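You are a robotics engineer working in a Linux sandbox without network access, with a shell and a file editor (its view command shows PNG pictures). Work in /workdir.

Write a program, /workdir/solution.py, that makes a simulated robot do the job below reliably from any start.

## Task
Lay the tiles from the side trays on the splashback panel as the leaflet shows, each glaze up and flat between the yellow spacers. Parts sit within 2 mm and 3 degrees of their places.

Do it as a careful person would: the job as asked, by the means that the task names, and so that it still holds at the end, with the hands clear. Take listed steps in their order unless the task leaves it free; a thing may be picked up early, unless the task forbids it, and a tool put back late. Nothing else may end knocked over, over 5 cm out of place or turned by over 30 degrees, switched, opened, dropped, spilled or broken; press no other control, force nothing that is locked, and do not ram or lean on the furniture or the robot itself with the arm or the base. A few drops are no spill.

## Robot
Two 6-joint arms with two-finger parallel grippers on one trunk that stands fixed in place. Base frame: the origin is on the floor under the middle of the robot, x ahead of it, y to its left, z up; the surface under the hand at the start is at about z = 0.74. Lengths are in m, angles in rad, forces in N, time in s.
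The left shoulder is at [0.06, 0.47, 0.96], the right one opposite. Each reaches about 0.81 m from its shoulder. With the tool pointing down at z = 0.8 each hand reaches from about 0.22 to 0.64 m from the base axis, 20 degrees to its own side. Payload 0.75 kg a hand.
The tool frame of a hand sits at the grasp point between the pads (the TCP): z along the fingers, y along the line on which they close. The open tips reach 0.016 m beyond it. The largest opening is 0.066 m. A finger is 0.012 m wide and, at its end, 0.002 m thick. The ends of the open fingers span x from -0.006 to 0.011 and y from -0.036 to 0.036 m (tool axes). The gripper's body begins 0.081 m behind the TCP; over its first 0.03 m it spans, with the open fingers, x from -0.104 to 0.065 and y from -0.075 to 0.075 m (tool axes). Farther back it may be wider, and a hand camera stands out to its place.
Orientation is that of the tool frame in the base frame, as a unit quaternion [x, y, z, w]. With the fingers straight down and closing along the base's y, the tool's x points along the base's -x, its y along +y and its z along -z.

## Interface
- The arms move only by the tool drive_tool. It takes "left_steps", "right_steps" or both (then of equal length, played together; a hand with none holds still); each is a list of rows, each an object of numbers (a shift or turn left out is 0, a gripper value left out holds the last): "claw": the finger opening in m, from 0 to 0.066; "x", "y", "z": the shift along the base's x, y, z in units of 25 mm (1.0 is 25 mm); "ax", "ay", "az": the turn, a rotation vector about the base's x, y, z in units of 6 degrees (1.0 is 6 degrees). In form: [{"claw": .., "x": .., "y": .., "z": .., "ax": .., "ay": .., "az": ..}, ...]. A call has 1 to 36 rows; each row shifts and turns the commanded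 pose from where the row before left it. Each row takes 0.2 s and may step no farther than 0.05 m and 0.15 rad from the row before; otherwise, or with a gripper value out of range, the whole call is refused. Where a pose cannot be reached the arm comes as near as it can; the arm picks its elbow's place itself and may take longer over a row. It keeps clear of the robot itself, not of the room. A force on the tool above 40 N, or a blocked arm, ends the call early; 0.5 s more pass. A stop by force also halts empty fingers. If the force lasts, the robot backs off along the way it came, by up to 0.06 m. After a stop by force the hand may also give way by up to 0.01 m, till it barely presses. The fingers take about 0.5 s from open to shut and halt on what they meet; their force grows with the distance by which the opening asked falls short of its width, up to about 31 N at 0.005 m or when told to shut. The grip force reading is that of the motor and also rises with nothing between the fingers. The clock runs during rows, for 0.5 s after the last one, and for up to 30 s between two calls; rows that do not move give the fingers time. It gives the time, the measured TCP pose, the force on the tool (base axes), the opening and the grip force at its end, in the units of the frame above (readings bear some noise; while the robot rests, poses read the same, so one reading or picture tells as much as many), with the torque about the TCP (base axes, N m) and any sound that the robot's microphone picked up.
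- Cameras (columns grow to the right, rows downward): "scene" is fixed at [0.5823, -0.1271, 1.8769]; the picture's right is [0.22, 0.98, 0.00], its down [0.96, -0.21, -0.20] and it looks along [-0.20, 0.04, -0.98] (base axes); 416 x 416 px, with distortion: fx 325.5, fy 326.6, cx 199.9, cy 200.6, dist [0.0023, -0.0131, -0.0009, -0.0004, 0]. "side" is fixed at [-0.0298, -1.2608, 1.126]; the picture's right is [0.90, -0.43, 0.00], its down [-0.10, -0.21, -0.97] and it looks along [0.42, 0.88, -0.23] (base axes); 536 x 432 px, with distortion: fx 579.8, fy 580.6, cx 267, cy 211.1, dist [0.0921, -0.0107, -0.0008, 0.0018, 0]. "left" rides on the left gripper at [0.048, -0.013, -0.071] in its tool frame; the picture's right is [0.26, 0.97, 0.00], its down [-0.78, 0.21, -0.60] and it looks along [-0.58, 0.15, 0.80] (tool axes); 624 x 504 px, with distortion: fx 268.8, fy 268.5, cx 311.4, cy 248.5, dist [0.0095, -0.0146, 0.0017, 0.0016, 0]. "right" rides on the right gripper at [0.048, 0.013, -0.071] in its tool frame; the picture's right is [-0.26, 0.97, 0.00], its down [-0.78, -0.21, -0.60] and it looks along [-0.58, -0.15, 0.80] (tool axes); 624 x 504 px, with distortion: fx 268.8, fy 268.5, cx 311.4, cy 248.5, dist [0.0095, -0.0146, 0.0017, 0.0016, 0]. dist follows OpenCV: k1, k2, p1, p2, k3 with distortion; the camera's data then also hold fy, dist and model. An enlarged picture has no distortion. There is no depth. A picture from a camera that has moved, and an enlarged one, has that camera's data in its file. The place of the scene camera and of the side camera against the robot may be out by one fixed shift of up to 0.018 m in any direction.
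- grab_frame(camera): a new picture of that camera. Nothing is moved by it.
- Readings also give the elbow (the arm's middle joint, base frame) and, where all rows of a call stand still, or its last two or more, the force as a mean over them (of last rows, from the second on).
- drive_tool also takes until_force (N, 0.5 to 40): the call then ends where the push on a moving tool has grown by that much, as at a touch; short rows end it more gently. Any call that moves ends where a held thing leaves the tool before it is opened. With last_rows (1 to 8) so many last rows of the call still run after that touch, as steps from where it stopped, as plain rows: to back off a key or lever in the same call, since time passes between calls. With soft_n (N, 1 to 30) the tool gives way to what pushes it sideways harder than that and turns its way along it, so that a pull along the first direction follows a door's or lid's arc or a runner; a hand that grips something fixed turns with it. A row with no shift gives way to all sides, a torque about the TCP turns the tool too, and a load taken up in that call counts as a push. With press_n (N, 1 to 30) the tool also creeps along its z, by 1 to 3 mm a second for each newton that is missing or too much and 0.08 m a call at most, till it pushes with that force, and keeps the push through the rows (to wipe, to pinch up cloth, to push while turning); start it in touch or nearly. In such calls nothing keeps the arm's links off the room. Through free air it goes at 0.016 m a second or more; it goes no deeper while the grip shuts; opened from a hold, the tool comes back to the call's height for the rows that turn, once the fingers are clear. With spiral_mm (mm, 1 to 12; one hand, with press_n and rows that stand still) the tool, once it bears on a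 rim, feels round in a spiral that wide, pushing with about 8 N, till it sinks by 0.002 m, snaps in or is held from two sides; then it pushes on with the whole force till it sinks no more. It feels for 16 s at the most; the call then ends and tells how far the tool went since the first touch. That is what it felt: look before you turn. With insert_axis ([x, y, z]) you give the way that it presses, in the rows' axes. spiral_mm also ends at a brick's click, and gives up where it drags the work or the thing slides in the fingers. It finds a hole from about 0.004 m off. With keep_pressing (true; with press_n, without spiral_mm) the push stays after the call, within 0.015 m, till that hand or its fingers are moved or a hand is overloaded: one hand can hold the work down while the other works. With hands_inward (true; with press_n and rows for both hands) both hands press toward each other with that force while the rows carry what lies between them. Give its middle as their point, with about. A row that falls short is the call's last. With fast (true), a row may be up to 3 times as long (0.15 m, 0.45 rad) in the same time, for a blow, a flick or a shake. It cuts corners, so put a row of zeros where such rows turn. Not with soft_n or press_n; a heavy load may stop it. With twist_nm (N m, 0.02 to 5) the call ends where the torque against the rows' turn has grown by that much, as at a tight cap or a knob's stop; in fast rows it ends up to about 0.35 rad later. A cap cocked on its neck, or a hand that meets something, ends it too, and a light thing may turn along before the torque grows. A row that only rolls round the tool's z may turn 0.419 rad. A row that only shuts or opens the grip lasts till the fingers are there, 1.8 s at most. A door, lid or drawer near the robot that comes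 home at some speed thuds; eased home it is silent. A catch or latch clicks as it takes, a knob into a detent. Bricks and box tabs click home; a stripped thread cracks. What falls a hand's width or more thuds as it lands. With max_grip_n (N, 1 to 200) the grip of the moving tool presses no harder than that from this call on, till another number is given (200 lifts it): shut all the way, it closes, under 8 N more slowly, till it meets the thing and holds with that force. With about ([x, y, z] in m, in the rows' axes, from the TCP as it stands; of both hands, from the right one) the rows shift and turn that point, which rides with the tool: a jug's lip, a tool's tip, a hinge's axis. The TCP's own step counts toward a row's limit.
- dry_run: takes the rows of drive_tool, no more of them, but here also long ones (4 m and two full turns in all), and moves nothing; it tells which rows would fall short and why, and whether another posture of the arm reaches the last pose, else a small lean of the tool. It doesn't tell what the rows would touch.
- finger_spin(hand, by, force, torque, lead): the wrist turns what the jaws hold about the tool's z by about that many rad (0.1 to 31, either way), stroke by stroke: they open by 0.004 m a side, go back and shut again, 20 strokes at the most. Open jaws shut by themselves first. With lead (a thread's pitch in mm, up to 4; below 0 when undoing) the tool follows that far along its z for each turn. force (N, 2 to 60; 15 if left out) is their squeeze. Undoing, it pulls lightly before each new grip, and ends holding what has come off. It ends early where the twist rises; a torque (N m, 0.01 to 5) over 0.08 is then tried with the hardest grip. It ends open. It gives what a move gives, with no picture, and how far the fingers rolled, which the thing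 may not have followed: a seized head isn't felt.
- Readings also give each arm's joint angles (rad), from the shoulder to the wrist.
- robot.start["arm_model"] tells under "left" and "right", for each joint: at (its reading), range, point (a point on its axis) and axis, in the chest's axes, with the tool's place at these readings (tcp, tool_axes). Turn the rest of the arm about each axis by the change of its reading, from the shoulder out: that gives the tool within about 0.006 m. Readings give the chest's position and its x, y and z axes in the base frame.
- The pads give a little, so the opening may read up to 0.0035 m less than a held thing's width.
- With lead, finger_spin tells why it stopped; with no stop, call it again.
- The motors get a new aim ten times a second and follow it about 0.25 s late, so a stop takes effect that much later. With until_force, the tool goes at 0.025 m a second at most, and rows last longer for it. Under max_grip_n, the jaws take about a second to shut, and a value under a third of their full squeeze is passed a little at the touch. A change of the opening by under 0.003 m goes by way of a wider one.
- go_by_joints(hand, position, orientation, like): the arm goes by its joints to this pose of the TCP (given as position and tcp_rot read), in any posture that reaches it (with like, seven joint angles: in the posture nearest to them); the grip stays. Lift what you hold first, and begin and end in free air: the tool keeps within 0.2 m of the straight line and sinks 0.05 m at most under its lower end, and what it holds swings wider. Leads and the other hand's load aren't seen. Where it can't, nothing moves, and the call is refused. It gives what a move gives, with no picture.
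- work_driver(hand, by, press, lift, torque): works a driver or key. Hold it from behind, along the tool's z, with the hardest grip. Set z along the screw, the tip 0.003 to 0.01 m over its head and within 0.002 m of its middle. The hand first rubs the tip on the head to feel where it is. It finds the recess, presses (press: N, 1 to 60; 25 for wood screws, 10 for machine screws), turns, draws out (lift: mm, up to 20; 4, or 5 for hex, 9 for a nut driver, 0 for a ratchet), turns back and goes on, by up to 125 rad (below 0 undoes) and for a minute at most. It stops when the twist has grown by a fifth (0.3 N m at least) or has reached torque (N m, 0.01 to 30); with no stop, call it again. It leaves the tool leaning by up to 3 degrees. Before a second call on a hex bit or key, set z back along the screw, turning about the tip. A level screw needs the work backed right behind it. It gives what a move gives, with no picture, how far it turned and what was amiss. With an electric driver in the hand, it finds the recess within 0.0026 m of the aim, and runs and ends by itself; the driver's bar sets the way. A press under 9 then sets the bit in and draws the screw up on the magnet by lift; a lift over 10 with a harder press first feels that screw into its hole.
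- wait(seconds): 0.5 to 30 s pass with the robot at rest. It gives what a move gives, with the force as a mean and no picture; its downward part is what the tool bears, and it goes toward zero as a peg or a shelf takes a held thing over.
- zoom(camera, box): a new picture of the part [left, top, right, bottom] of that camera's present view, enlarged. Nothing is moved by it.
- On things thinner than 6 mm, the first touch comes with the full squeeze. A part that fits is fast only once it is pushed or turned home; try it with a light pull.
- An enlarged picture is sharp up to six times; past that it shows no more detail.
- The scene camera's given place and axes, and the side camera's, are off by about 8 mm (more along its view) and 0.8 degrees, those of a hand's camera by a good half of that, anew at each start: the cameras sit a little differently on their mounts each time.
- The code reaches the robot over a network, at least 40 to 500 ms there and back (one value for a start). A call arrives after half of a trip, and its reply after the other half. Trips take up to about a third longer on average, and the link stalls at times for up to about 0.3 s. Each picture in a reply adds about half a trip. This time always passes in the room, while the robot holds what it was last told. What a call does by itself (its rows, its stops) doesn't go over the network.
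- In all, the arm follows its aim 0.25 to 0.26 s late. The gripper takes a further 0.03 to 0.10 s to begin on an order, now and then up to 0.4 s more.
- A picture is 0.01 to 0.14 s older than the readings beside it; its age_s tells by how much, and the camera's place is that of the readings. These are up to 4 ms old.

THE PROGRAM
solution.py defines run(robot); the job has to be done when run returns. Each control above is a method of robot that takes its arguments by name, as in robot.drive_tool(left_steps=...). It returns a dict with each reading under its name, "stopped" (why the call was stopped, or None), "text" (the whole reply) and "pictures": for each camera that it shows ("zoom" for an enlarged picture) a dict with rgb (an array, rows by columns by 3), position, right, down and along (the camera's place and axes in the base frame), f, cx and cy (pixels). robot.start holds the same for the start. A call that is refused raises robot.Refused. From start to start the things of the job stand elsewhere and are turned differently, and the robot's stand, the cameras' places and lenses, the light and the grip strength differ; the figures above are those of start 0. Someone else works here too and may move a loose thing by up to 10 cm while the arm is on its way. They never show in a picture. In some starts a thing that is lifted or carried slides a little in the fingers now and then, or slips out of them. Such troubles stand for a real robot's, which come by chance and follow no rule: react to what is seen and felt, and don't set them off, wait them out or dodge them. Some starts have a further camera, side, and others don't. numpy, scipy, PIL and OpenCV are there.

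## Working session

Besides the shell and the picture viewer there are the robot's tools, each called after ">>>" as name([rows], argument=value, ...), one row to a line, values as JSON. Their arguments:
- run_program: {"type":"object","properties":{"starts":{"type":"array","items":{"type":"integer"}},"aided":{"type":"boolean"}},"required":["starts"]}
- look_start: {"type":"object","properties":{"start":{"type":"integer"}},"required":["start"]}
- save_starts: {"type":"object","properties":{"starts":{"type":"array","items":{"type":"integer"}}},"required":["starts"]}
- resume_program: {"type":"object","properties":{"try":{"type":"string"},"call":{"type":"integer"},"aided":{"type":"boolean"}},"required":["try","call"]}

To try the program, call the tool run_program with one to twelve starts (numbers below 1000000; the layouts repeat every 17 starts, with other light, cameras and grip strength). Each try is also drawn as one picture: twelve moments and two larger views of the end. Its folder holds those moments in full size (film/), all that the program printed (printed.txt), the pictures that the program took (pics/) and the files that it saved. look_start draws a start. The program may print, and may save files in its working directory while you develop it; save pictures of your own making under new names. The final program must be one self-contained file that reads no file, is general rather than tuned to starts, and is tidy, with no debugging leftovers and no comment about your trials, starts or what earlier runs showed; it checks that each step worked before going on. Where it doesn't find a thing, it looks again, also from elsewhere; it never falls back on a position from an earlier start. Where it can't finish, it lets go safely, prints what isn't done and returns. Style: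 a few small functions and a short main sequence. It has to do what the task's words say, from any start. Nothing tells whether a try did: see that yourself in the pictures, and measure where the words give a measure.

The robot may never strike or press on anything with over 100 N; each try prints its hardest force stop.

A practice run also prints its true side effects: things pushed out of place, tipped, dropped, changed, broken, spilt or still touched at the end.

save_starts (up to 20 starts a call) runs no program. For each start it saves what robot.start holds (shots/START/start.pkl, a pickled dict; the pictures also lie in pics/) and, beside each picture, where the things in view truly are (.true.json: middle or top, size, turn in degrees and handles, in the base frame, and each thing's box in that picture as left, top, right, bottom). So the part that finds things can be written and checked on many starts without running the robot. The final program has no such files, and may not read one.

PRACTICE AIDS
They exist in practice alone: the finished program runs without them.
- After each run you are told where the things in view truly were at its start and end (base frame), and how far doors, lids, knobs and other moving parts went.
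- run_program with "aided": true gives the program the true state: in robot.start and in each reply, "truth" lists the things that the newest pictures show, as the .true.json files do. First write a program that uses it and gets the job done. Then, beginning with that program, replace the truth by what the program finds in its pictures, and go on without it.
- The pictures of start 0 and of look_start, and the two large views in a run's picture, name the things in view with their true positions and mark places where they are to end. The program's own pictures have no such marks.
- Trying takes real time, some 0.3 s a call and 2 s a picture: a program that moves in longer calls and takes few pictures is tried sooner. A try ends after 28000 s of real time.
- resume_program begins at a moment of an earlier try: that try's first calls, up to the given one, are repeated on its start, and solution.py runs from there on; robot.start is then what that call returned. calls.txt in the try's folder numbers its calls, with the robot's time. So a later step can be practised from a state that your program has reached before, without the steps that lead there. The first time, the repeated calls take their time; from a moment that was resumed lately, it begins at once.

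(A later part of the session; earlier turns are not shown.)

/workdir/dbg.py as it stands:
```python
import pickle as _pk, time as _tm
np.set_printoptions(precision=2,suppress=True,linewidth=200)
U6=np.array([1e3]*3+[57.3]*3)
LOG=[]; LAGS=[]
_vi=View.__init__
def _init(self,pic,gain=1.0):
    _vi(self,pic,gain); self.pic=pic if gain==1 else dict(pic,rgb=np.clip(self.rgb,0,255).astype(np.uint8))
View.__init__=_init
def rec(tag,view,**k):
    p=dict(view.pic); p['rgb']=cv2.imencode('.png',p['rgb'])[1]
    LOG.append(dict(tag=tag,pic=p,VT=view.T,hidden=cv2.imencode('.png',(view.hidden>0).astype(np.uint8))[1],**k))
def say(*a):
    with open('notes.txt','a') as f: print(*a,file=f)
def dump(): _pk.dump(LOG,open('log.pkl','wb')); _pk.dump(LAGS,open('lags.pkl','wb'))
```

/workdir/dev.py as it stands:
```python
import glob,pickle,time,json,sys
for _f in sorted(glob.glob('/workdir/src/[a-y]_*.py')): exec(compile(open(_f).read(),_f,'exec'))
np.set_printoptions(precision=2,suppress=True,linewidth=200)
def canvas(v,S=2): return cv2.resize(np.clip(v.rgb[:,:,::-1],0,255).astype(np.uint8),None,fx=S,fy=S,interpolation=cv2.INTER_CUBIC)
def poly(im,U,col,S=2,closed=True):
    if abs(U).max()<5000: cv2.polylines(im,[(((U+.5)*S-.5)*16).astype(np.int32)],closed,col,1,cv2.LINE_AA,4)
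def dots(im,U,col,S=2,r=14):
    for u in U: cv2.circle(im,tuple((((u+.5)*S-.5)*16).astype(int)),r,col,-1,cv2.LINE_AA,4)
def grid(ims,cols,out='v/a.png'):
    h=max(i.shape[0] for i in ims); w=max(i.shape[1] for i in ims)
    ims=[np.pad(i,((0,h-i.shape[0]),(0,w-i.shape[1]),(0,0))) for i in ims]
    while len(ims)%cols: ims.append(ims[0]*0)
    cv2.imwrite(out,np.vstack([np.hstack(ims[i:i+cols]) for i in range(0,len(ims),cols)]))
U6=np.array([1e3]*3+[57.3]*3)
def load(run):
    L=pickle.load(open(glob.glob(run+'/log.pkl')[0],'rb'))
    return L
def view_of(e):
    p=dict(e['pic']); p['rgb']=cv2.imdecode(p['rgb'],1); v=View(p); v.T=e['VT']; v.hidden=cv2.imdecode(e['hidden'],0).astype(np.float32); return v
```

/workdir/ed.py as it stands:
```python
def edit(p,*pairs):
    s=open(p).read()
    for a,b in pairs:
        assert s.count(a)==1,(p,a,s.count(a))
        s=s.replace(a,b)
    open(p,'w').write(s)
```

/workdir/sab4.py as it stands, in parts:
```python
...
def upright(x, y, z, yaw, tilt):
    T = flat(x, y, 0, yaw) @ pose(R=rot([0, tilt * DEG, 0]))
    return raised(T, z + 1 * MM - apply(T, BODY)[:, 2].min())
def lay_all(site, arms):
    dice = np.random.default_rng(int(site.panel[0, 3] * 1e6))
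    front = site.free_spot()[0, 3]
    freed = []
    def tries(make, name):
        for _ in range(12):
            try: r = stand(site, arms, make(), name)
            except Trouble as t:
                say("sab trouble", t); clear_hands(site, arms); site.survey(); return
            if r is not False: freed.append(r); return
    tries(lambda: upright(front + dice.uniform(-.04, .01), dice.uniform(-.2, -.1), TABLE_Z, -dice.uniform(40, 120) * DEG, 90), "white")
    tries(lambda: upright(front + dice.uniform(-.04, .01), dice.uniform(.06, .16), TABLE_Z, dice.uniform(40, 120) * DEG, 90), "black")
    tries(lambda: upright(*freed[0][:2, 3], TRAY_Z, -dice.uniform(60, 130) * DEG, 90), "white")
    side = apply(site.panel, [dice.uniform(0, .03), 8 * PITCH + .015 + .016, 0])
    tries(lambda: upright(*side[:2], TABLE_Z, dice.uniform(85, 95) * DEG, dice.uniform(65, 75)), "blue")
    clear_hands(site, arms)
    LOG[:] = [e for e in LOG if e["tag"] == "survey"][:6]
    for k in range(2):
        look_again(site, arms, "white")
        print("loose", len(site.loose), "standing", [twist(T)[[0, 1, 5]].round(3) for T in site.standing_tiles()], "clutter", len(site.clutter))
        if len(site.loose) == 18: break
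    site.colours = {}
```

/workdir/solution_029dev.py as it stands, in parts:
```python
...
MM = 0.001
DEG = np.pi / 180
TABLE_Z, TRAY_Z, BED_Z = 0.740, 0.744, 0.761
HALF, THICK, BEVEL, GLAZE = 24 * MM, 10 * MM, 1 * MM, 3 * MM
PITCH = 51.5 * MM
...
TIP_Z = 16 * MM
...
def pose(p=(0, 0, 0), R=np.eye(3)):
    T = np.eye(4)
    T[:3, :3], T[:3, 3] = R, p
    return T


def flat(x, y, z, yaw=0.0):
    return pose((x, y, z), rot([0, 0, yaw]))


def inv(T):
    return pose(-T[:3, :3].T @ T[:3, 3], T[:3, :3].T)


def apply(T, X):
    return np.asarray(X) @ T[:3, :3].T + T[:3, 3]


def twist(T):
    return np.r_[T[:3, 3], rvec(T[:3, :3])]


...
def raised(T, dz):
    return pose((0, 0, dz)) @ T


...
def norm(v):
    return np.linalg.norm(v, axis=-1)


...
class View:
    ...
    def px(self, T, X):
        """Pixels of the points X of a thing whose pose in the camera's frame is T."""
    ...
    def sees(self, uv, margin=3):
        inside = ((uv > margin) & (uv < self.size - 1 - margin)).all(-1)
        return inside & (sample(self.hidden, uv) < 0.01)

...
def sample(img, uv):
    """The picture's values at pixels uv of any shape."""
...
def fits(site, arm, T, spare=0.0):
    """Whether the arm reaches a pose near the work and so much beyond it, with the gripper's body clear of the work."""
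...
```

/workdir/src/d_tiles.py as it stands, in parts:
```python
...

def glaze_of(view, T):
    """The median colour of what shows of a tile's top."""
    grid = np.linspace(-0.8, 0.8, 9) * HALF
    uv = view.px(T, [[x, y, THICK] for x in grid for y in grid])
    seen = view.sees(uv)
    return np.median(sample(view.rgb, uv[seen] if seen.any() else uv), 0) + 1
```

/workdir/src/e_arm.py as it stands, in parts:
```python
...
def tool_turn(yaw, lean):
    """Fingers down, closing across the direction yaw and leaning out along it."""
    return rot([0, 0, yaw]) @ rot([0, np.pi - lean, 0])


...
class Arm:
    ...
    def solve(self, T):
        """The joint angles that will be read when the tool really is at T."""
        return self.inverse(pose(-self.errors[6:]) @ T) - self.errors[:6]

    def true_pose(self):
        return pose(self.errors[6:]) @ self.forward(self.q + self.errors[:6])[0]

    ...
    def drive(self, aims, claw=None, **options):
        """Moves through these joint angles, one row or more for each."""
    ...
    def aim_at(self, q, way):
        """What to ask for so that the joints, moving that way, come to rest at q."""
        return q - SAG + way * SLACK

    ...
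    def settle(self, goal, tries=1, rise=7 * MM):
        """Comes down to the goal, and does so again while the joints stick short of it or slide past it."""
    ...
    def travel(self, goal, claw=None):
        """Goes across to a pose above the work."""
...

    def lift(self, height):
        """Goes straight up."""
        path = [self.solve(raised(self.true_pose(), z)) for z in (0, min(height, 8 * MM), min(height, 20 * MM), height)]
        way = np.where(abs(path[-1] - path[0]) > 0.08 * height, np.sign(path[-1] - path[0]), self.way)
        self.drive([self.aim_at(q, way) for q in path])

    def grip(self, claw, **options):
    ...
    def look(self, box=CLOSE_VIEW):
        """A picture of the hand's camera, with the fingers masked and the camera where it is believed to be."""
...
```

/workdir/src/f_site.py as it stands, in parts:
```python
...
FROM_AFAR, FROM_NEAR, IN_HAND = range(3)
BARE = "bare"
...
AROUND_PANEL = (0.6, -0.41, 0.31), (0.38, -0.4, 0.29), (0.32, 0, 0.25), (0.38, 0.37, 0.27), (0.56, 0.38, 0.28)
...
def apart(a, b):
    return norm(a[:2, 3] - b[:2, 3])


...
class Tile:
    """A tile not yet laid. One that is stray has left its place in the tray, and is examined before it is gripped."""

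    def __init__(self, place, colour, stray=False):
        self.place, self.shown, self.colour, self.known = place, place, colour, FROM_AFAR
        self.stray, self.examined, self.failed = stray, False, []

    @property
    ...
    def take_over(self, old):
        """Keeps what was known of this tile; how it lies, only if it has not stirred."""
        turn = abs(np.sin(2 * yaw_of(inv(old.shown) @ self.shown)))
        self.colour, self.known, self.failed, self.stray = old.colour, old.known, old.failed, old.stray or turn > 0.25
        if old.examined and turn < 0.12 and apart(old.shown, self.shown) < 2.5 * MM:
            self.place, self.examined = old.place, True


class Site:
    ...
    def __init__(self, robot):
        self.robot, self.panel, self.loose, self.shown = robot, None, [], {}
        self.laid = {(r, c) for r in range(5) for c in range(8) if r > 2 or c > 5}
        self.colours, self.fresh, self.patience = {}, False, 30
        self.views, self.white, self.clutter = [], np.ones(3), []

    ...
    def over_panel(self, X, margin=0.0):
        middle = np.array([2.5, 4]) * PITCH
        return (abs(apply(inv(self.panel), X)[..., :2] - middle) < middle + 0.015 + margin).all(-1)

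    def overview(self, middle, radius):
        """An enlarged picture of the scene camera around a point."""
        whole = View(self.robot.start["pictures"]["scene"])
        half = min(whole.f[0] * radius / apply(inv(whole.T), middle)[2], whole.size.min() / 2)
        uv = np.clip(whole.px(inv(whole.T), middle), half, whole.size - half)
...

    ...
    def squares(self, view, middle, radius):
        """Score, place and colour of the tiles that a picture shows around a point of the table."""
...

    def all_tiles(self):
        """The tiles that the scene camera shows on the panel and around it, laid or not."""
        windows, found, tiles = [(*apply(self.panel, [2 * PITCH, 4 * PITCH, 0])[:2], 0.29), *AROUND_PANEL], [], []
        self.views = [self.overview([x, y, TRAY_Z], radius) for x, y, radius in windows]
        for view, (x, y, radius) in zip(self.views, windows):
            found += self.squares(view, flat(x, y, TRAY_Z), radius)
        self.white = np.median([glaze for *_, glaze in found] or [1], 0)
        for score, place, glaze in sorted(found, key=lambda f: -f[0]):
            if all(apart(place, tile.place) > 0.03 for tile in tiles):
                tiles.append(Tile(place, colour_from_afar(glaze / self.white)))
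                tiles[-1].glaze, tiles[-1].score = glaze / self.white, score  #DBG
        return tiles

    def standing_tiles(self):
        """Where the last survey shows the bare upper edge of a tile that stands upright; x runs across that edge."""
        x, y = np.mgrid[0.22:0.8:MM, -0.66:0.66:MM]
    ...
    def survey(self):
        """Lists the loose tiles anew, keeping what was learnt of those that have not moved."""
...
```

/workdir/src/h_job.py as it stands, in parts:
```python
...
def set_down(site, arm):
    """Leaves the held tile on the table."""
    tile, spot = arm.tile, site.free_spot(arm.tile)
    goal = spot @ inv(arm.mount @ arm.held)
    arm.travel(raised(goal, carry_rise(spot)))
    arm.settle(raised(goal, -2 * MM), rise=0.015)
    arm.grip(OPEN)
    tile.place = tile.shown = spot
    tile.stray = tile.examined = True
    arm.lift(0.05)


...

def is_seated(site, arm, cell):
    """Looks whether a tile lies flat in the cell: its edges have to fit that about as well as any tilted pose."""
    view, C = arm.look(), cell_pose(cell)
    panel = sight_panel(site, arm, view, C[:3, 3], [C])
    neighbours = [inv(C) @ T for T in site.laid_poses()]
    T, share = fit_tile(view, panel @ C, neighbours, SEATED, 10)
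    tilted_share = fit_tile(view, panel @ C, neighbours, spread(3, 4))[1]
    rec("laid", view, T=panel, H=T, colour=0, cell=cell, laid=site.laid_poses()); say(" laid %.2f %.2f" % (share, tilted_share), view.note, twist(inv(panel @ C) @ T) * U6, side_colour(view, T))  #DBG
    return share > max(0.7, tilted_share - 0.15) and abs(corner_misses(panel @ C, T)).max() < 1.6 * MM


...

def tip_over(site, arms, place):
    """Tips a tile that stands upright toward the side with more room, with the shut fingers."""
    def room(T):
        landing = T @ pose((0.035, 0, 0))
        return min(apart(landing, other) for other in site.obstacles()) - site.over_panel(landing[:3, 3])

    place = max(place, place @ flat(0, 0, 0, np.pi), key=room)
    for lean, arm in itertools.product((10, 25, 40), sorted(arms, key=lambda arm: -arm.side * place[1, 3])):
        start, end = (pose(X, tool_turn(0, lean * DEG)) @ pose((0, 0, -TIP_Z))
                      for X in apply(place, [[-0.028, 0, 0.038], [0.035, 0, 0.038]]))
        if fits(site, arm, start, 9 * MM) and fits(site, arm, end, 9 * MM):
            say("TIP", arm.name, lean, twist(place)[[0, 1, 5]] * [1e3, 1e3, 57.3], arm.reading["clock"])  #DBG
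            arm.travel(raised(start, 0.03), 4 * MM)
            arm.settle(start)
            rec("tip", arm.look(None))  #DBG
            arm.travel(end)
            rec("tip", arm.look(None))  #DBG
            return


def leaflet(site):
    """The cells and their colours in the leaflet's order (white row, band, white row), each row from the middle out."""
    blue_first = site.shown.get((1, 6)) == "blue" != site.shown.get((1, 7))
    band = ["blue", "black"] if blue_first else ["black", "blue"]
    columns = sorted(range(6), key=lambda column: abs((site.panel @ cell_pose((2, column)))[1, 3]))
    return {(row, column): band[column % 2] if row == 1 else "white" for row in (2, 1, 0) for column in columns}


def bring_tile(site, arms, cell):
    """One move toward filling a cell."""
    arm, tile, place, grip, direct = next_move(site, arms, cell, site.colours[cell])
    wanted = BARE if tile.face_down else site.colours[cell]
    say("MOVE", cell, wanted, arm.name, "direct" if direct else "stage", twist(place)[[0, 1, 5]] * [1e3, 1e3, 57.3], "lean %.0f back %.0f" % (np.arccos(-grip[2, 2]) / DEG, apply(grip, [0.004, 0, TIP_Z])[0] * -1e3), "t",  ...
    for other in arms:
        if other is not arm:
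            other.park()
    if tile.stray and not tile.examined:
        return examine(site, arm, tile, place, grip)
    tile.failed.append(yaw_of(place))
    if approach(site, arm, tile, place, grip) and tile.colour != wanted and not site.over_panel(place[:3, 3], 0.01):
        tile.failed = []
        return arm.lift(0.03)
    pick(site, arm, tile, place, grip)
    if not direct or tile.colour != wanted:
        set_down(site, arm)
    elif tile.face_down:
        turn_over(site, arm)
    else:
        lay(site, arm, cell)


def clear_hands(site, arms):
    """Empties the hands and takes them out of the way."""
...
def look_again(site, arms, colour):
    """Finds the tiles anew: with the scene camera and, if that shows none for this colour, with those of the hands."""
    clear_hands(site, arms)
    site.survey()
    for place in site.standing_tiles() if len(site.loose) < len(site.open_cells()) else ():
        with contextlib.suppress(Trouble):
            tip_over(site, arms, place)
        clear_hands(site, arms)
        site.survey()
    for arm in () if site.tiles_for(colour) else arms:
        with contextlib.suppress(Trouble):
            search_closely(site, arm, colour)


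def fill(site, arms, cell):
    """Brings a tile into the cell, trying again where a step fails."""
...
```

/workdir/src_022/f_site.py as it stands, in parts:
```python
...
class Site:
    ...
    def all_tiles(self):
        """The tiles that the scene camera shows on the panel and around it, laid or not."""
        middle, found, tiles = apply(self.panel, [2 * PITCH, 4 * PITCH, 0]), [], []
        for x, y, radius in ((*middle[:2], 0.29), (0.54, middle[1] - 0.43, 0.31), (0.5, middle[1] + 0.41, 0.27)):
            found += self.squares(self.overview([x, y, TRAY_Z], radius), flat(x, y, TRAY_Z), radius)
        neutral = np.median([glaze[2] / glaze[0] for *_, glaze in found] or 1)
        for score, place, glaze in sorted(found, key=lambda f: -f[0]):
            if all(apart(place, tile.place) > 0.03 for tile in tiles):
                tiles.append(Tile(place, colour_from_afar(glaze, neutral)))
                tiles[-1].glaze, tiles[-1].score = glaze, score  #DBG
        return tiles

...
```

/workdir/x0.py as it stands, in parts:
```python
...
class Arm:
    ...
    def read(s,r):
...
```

View /workdir/v/a.png

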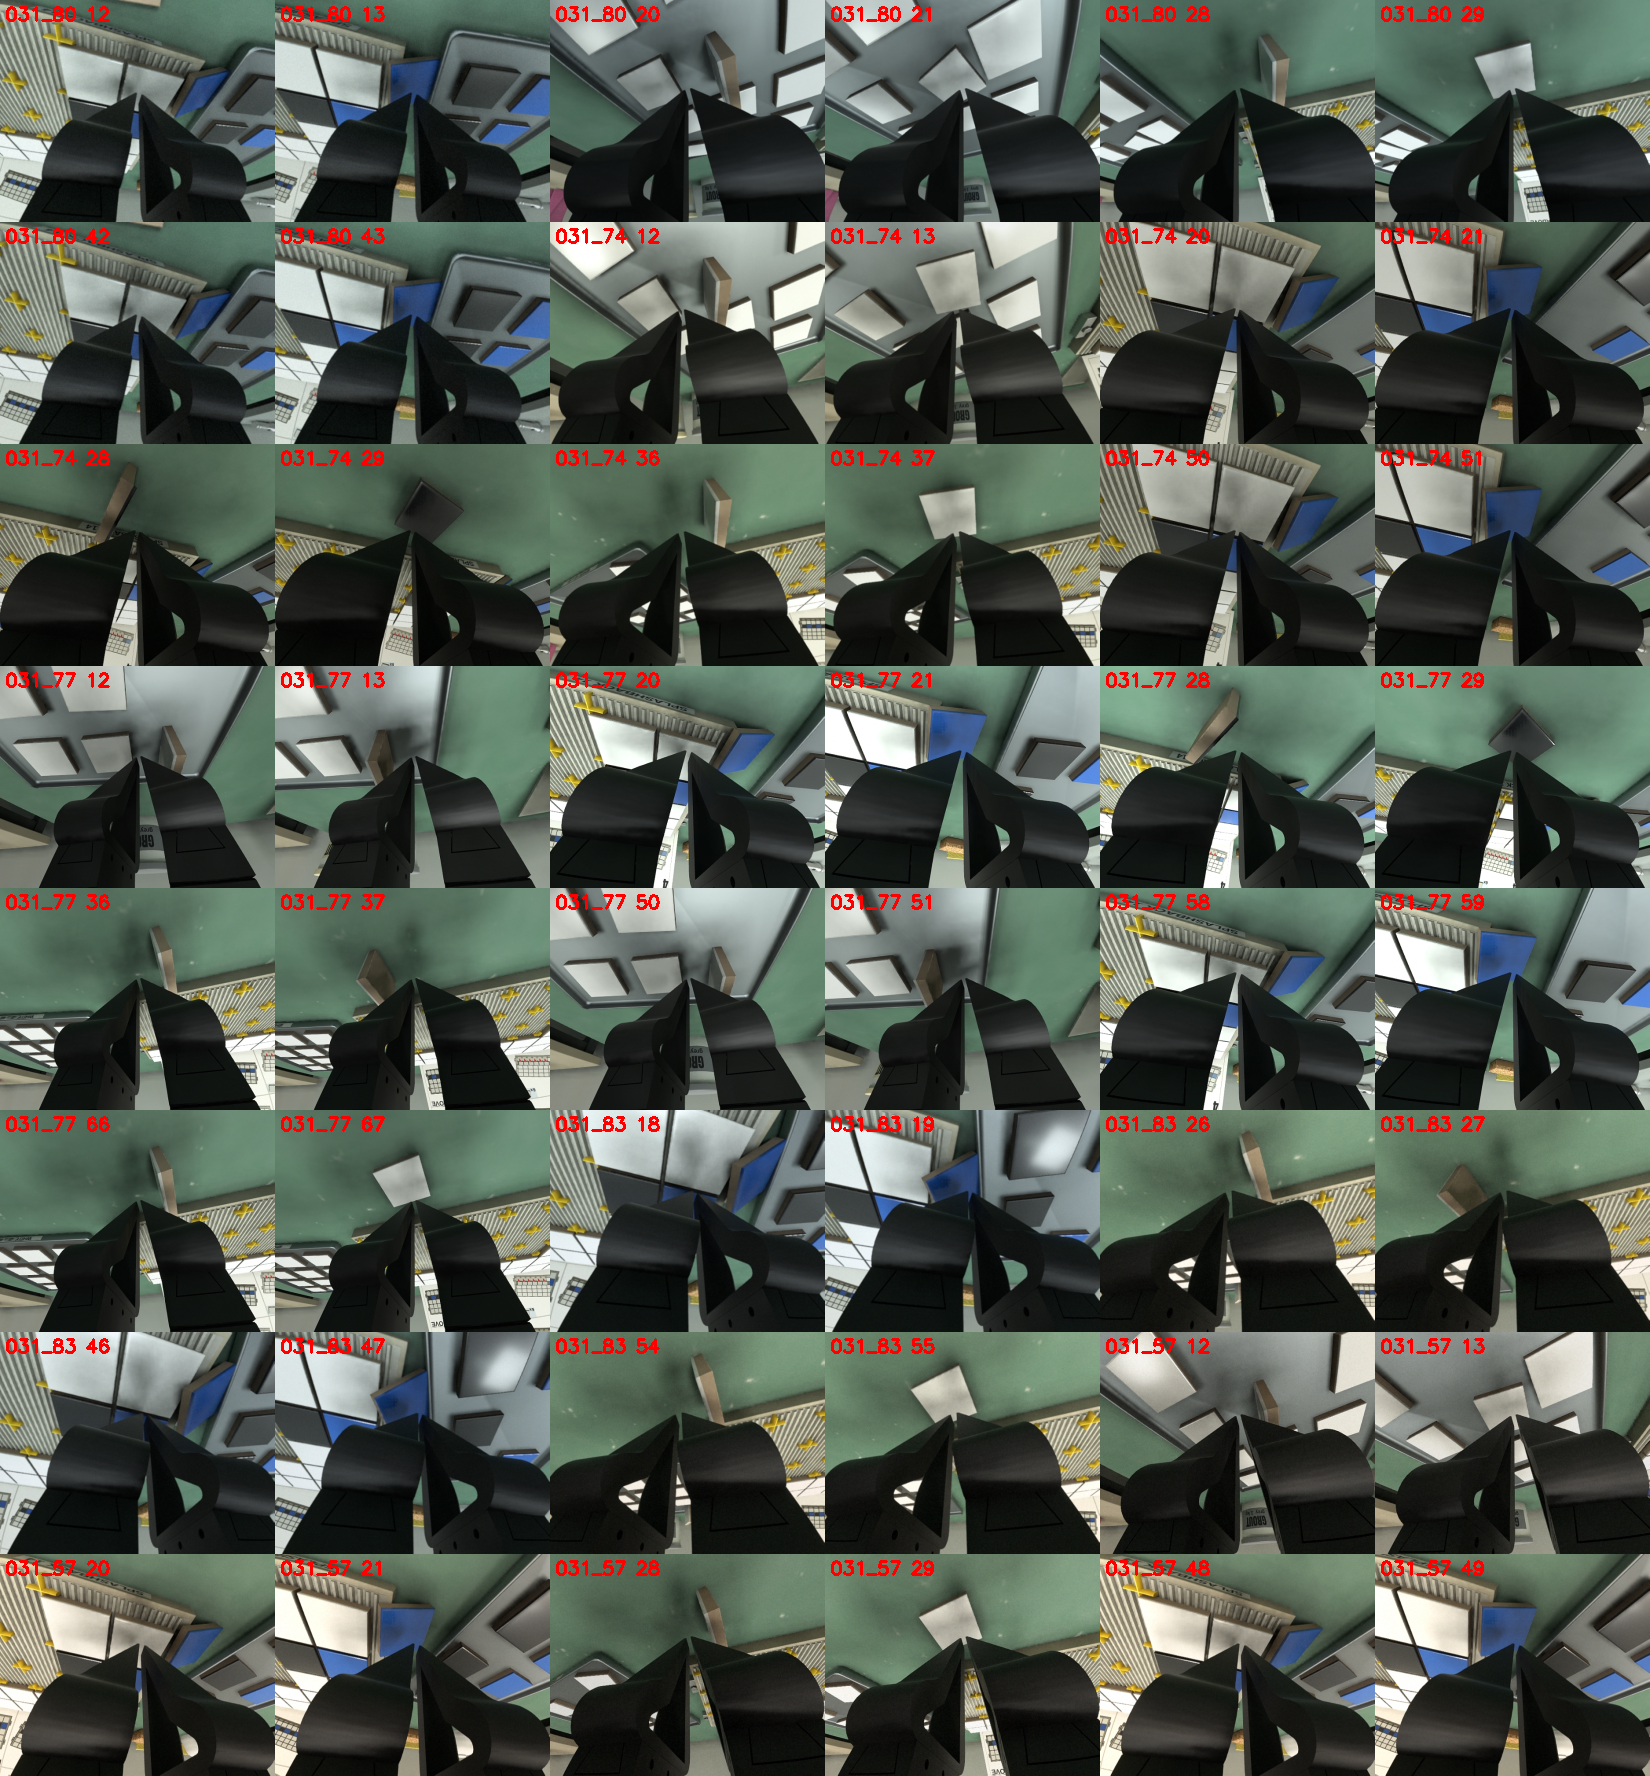

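```bash
cd /workdir && cat > t46.py <<'EOF'
from dev import *
# strips in all logged surveys
def surveys(r):
    L=[e for e in load(r) if e['tag']=='survey']
    return [L[i:i+6] for i in range(0,len(L)-5,6)]
def mask(views,white):
    x, y = np.mgrid[0.22:0.8:MM, -0.66:0.66:MM]
    X, bare = np.dstack([x, y, np.full_like(x, TABLE_Z + 2 * HALF)]), np.zeros(x.shape, np.uint8)
    img=np.zeros(x.shape+(3,),np.float32)
    for view in views:
        uv = view.px(inv(view.T), X); c=sample(cv2.GaussianBlur(view.rgb, (0, 0), 0.7), uv)
        red, green, blue = np.moveaxis(c / white, -1, 0)
        bare |= view.sees(uv) & (green < 0.94 * red) & (blue < green) & (blue > 0.62 * red)
        img[view.sees(uv)]=c[view.sees(uv)]
    return cv2.morphologyEx(bare, cv2.MORPH_OPEN, np.ones((3, 3))),img,X
ims=[]
for r in sorted(glob.glob('runs/031_*')):
    if not glob.glob(r+'/log.pkl'): continue
    for k,S in enumerate(surveys(r)):
        white=np.median([g for e in S for *_,g in e['found']],0)
        bare,img,X=mask([view_of(e) for e in S],white)
        out=[]
        for o in cv2.findContours(bare, cv2.RETR_EXTERNAL, cv2.CHAIN_APPROX_SIMPLE)[0]:
            (c,rw),size,deg=cv2.minAreaRect(o)
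            if max(size)>25 and min(size)<38:
                m=np.zeros_like(bare); cv2.drawContours(m,[o],0,1,-1); t=np.median(img[m>0],0)/white
                out.append('(%.2f %.2f %.0fx%.0f f%.2f %.2f %.2f %.2f)'%(*X[round(rw),round(c),:2],max(size),min(size),cv2.contourArea(o)/np.prod(size),t[0],t[1]/t[0],t[2]/t[0]))
        if k in(0,1,4): print(r[5:],k,white.round(),*out)
        if k==1:
            im=np.clip(img[:,:,::-1],0,255).astype(np.uint8); im[cv2.dilate(bare,np.ones((3,3)))>bare]=(255,0,255); ims.append(cv2.resize(im[::-1,::-1],None,fx=.65,fy=.65,interpolation=cv2.INTER_AREA))
grid(ims,2)
EOF
python3 t46.py
```

```text
031_start57 0 [209. 219. 204.] (0.74 0.20 64x13 f0.66 0.78 0.79 0.73)
031_start57 1 [207. 217. 205.] (0.74 0.20 64x13 f0.64 0.78 0.79 0.72) (0.50 -0.35 57x17 f0.86 0.53 0.86 0.70) (0.44 0.27 48x6 f0.81 0.57 0.90 0.77) (0.35 -0.13 50x8 f0.84 1.00 0.89 0.77)
031_start57 4 [212. 221. 205.] (0.74 0.20 38x13 f0.51 0.76 0.79 0.73) (0.44 0.27 48x6 f0.78 0.56 0.90 0.79)
031_start74 0 [238. 235. 222.]
031_start74 1 [238. 235. 222.] (0.54 -0.38 49x12 f0.86 0.83 0.90 0.78) (0.47 0.24 45x7 f0.81 0.48 0.90 0.78) (0.39 0.14 60x18 f0.59 0.64 0.92 0.78) (0.36 -0.20 53x6 f0.77 0.90 0.90 0.78)
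031_start74 4 [238. 234. 221.] (0.47 0.24 46x7 f0.82 0.48 0.90 0.77) (0.36 -0.20 53x6 f0.78 0.90 0.90 0.78)
031_start77 0 [224. 230. 225.]
031_start77 1 [227. 233. 229.] (0.65 -0.39 50x16 f0.84 0.51 0.89 0.75) (0.43 0.21 43x3 f0.82 0.50 0.92 0.86) (0.35 0.12 53x8 f0.80 0.78 0.91 0.80) (0.35 -0.14 51x8 f0.80 0.87 0.90 0.79)
031_start77 4 [227. 233. 228.] (0.65 -0.38 50x16 f0.84 0.50 0.89 0.74) (0.43 0.21 43x3 f0.81 0.50 0.93 0.86) (0.35 -0.14 51x8 f0.80 0.87 0.90 0.79)
031_start80 0 [197. 226. 242.] (0.48 -0.35 41x34 f0.60 1.21 0.93 0.87) (0.44 0.15 33x27 f0.44 1.07 0.99 0.98)
031_start80 1 [199. 229. 244.] (0.44 0.15 32x31 f0.59 1.05 0.99 0.99) (0.44 0.17 45x6 f0.78 0.55 0.89 0.77) (0.43 -0.43 47x9 f0.83 0.91 0.90 0.79) (0.35 -0.20 45x8 f0.85 0.91 0.90 0.79) (0.34 -0.37 41x38 f0.67 1.20 0.93 0.87)
031_start80 4 [212. 242. 255.] (0.47 -0.34 34x24 f0.61 1.13 0.93 0.88) (0.44 0.17 45x6 f0.75 0.52 0.90 0.79) (0.41 -0.35 42x33 f0.77 1.13 0.93 0.88)
031_start83 0 [228. 223. 206.]
031_start83 1 [231. 226. 209.] (0.73 -0.30 55x15 f0.81 0.49 0.89 0.76) (0.46 0.24 46x6 f0.69 0.62 0.91 0.82) (0.37 -0.18 54x12 f0.82 0.81 0.90 0.78)
031_start83 4 [231. 226. 209.] (0.73 -0.30 55x14 f0.81 0.50 0.89 0.76) (0.46 0.24 46x6 f0.70 0.62 0.91 0.83) (0.37 -0.18 54x12 f0.80 0.83 0.91 0.79)
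```

View /workdir/v/a.png

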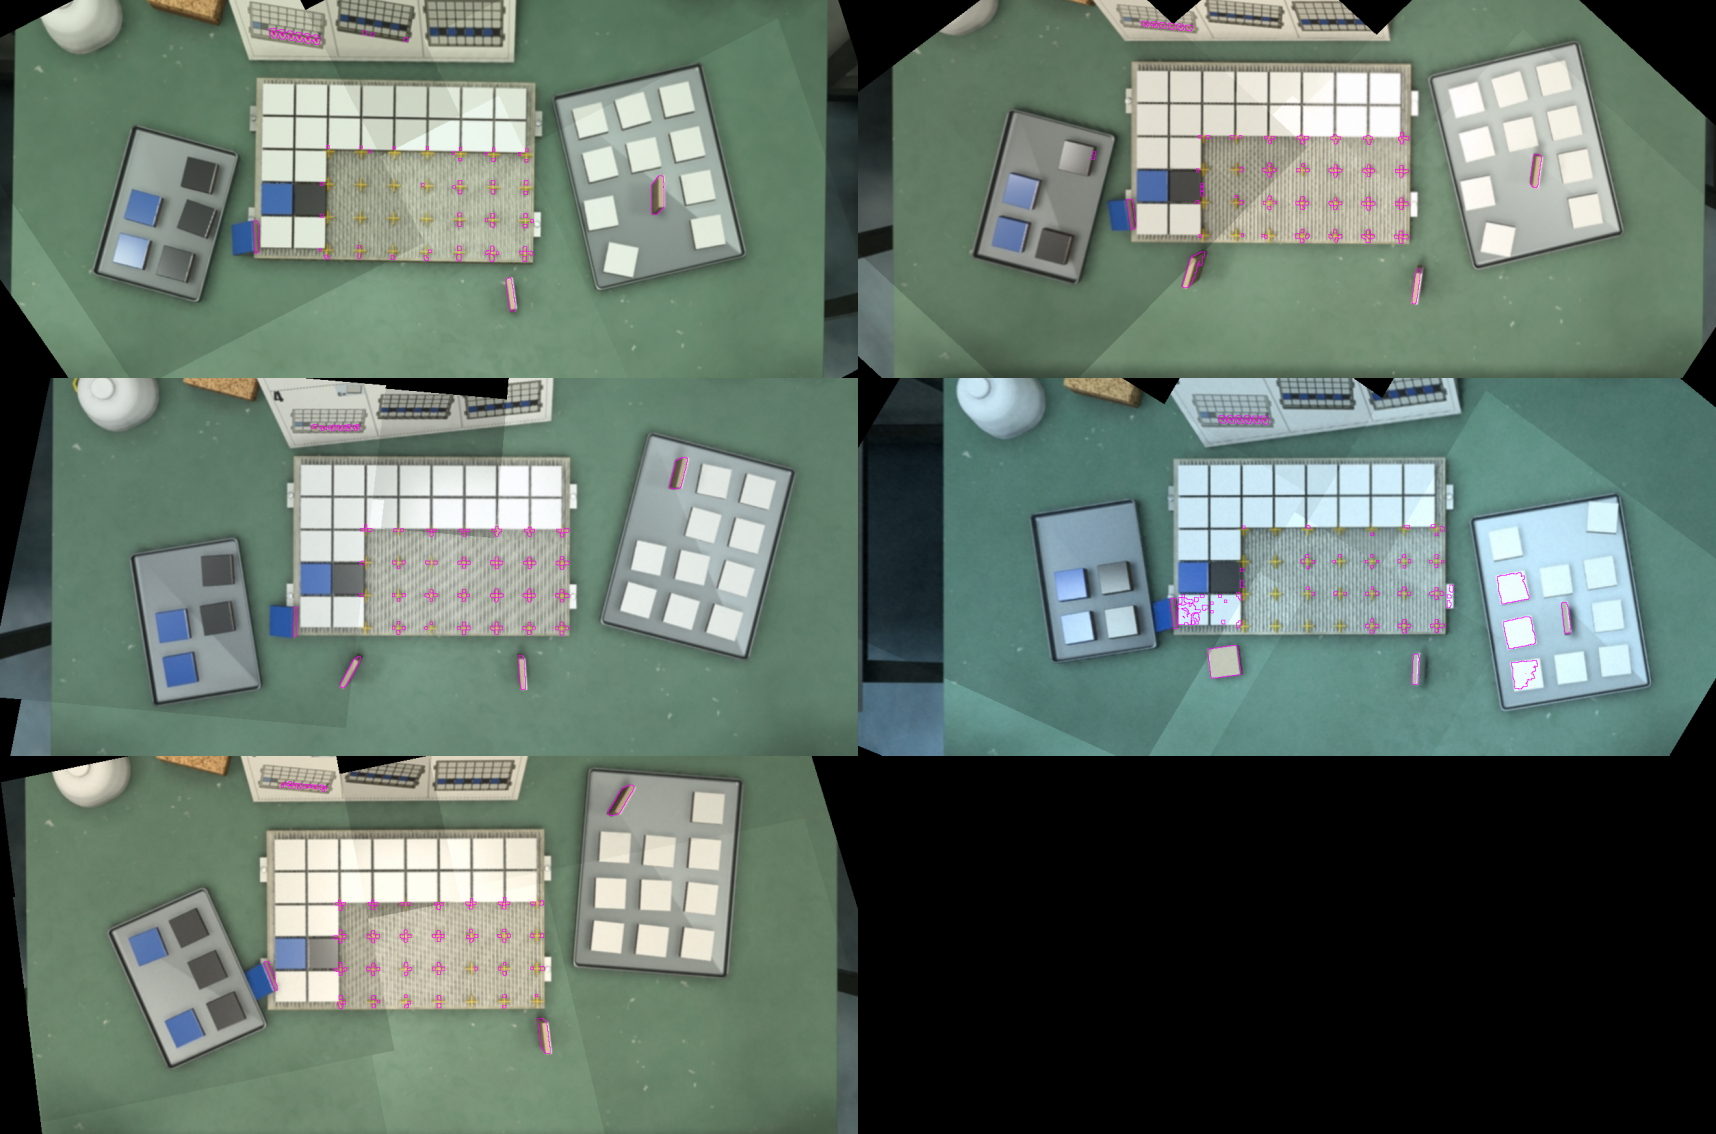

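```bash
cd /workdir && cp src_027/f_site.py src/f_site.py && python3 - <<'EOF'
from ed import edit
edit('src/d_tiles.py',
('''def glaze_of(view, T):''','''def bare_mask(views, white, X):
    """Which of these points show in the colour of a tile's unglazed body."""
    bare = np.zeros(X.shape[:2], np.uint8)
    for view in views:
        uv = view.px(inv(view.T), X)
        rgb = sample(cv2.GaussianBlur(view.rgb, (0, 0), 0.7), uv)
        red, green, blue = np.moveaxis(rgb / white, -1, 0)
        bare |= view.sees(uv) & (green < 0.94 * red) & (0.62 * red < blue) & (blue < green) & (rgb.min(2) < 225)
    return bare


def glaze_of(view, T):'''))
edit('src/f_site.py',
('''    def __init__(self, place, colour, stray=False):
        self.place, self.shown, self.colour, self.known = place, place, colour, FROM_AFAR
        self.stray, self.examined, self.failed = stray, False, []
''','''    def __init__(self, place, colour, stray=False, steep=False):
        self.place, self.shown, self.colour, self.known = place, place, colour, FROM_AFAR
        self.stray, self.steep, self.examined, self.failed, self.strokes = stray, steep, False, [], 0
'''),
('''        self.colour, self.known, self.failed, self.stray = old.colour, old.known, old.failed, old.stray or turn > 0.25
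''','''        self.colour, self.known, self.failed, self.strokes = old.colour, old.known, old.failed, old.strokes
        self.stray = self.steep or old.stray or turn > 0.25
'''),
('''        self.colours, self.fresh, self.patience = {}, False, 30
''','''        self.colours, self.clutter, self.fresh, self.patience = {}, None, False, 30
'''),
('''    def all_tiles(self):
''','''    def steep_tiles(self, views, white, others):
        """Tiles that stand or lean, told by their bare upper edges; x points to the side with more room to lie down."""
        def room(T):
            return min([apart(T, other.place) for other in others] + [0.1]) - self.over_panel(T[:3, 3])

        x, y = np.mgrid[0.22:0.8:MM, -0.66:0.66:MM]
        bare, tiles = bare_mask(views, white, np.dstack([x, y, np.full_like(x, TABLE_Z + 2 * HALF)])), []
        if self.clutter is None:
            self.clutter = cv2.dilate(bare, np.ones((5, 5)))
        bare = cv2.morphologyEx(bare & ~self.clutter, cv2.MORPH_OPEN, np.ones((3, 3)))
        for outline in cv2.findContours(bare, cv2.RETR_EXTERNAL, cv2.CHAIN_APPROX_SIMPLE)[0]:
            (column, row), size, degrees = cv2.minAreaRect(outline)
            edge = flat(x[0, 0] + row * MM, y[0, 0] + column * MM, TRAY_Z, (90 * (size[0] < size[1]) - degrees) * DEG)
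            if 36 < max(size) < 62 and min(size) < 42 and all(apart(edge, other.place) > 0.027 for other in others):
                edge = max(edge, edge @ flat(0, 0, 0, np.pi), key=lambda T: room(T @ pose((0.035, 0, 0))))
                place = edge @ pose(((20 - min(size) / 2) * MM, 0, 0))
                tiles.append(Tile(place, BARE if min(size) > 24 else "white", stray=True, steep=True))
        return tiles

    def all_tiles(self):
'''),
('''        middle, found, tiles = apply(self.panel, [2 * PITCH, 4 * PITCH, 0]), [], []
        for x, y, radius in (*middle[:2], 0.29), *AROUND_PANEL:
            found += self.squares(self.overview([x, y, TRAY_Z], radius), flat(x, y, TRAY_Z), radius)
''','''        middle, views, found, tiles = apply(self.panel, [2 * PITCH, 4 * PITCH, 0]), [], [], []
        for x, y, radius in (*middle[:2], 0.29), *AROUND_PANEL:
            views.append(self.overview([x, y, TRAY_Z], radius))
            found += self.squares(views[-1], flat(x, y, TRAY_Z), radius)
'''),
('''  #DBG
        return tiles

    def cell_under''','''  #DBG
        steep = self.steep_tiles(views, white, tiles)
        for t in steep: t.glaze, t.score = np.ones(3), -1; say("STEEP", len(tiles), twist(t.place)[[0, 1, 5]] * [1e3, 1e3, 57.3])  #DBG
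        return tiles + steep if len(tiles) < 40 else tiles

    def cell_under'''))
edit('src/e_arm.py',
('''    def lift(self, height):
        """Goes straight up."""
        path = [self.solve(raised(self.true_pose(), z)) for z in (0, min(height, 8 * MM), min(height, 20 * MM), height)]
        way = np.where(abs(path[-1] - path[0]) > 0.08 * height, np.sign(path[-1] - path[0]), self.way)
        self.drive([self.aim_at(q, way) for q in path])
''','''    def follow(self, poses):
        """Goes through poses that lie on a short straight line."""
        path, length = [self.solve(T) for T in poses], norm((poses[-1] - poses[0])[:3, 3])
        way = np.where(abs(path[-1] - path[0]) > 0.08 * length, np.sign(path[-1] - path[0]), self.way)
        self.drive([self.aim_at(q, way) for q in path])

    def lift(self, height):
        self.follow([raised(self.true_pose(), z) for z in (0, min(height, 8 * MM), min(height, 20 * MM), height)])
'''))
s=open('src/h_job.py').read()
a=s.index('def tip_over'); b=s.index('def leaflet')
s=s[:a]+s[b:]
a=s.index('    for place in site.standing_tiles()'); b=s.index('    for arm in () if')
s=s[:a]+s[b:]
open('src/h_job.py','w').write(s)
edit('src/h_job.py',
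('''def is_seated(site''','''def stroke_down(site, arm, tile):
    """Strokes across the upper edge of a steep tile with the shut fingers, so that it lies down."""
    tile.strokes += 1
    tips = apply(tile.shown, np.linspace([-0.045, 0, 0], [0.02, 0, 0], 9))
    tips[:, 2] = BED_Z + THICK + 6 * MM * site.over_panel(tips, 0.01).any()
    outward = np.arctan2(*(tips[0] - arm.shoulder)[1::-1])
    for lean in (10, 25, 40, 50):
        path = [pose(X, tool_turn(outward, lean * DEG)) @ pose((0, 0, -TIP_Z)) for X in tips]
        if all(fits(site, arm, T, 9 * MM) for T in path):
            arm.travel(raised(path[0], 0.03), 4 * MM)
            arm.settle(path[0], 2)
            rec("tip", arm.look(None)); say("TIP", arm.name, lean, (arm.true_pose() - path[0])[:3, 3] * 1e3, tips[0] * 1e3, arm.reading[arm.name + "_force"])  #DBG
            arm.follow(path)
            rec("tip", arm.look(None)); say(" tipped", (arm.true_pose() - path[-1])[:3, 3] * 1e3, arm.reading[arm.name + "_force"])  #DBG
            return


def is_seated(site'''),
('''    if tile.stray and not tile.examined:
        return examine''','''    if tile.steep and tile.strokes <= len(tile.failed) // 2:
        stroke_down(site, arm, tile)
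        return look_again(site, arms, site.colours[cell])
    if tile.stray and not tile.examined:
        return examine'''),
('''    tile.stray = tile.examined = True
''','''    tile.stray, tile.examined, tile.steep = True, True, False
'''))
s=open('sab4.py').read()
a=s.index('    LOG[:]')
s=s[:a]+'''    LOG[:] = [e for e in LOG if e["tag"] == "survey"][:6]
    look_again(site, arms, "white")
    order = [c for c in site.colours if c[0] == 2][:3] + [(1, 5), (1, 4)]
    for cell in order:
        fill(site, arms, cell)
    clear_hands(site, arms); site.survey()
    print("loose", len(site.loose), "stray", [(t.colour, t.steep) for t in site.loose if t.stray])
    site.colours = {}
'''
s=s.replace('''    tries(lambda: upright(*freed''','''    if freed: tries(lambda: upright(*freed''')
open('sab4.py','w').write(s)
edit('dbg.py',("""def dump(): _pk.dump(LOG,open('log.pkl','wb'))""","""def dump(): _pk.dump(LOG,open('log.pkl','wb'))"""))
EOF
./mk.sh sab4.py; grep -n "stroke\|steep" src/*.py | cut -c1-140
```

```text
src/f_site.py:28:    def __init__(self, place, colour, stray=False, steep=False):
src/f_site.py:30:        self.stray, self.steep, self.examined, self.failed, self.strokes = stray, steep, False, [], 0
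src/f_site.py:39:        self.colour, self.known, self.failed, self.strokes = old.colour, old.known, old.failed, old.strokes
src/f_site.py:40:        self.stray = self.steep or old.stray or turn > 0.25
src/f_site.py:92:    def steep_tiles(self, views, white, others):
src/f_site.py:108:                tiles.append(Tile(place, BARE if min(size) > 24 else "white", stray=True, steep=True))
src/f_site.py:122:        steep = self.steep_tiles(views, white, tiles)
src/f_site.py:123:        for t in steep: t.glaze, t.score = np.ones(3), -1; say("STEEP", len(tiles), twist(t.place)[[0, 1, 5]] * [1e3, 1e3,
src/f_site.py:124:        return tiles + steep if len(tiles) < 40 else tiles
src/h_job.py:166:    tile.stray, tile.examined, tile.steep = True, True, False
src/h_job.py:184:def stroke_down(site, arm, tile):
src/h_job.py:185:    """Strokes across the upper edge of a steep tile with the shut fingers, so that it lies down."""
src/h_job.py:186:    tile.strokes += 1
src/h_job.py:310:    if tile.steep and tile.strokes <= len(tile.failed) // 2:
src/h_job.py:311:        stroke_down(site, arm, tile)
```

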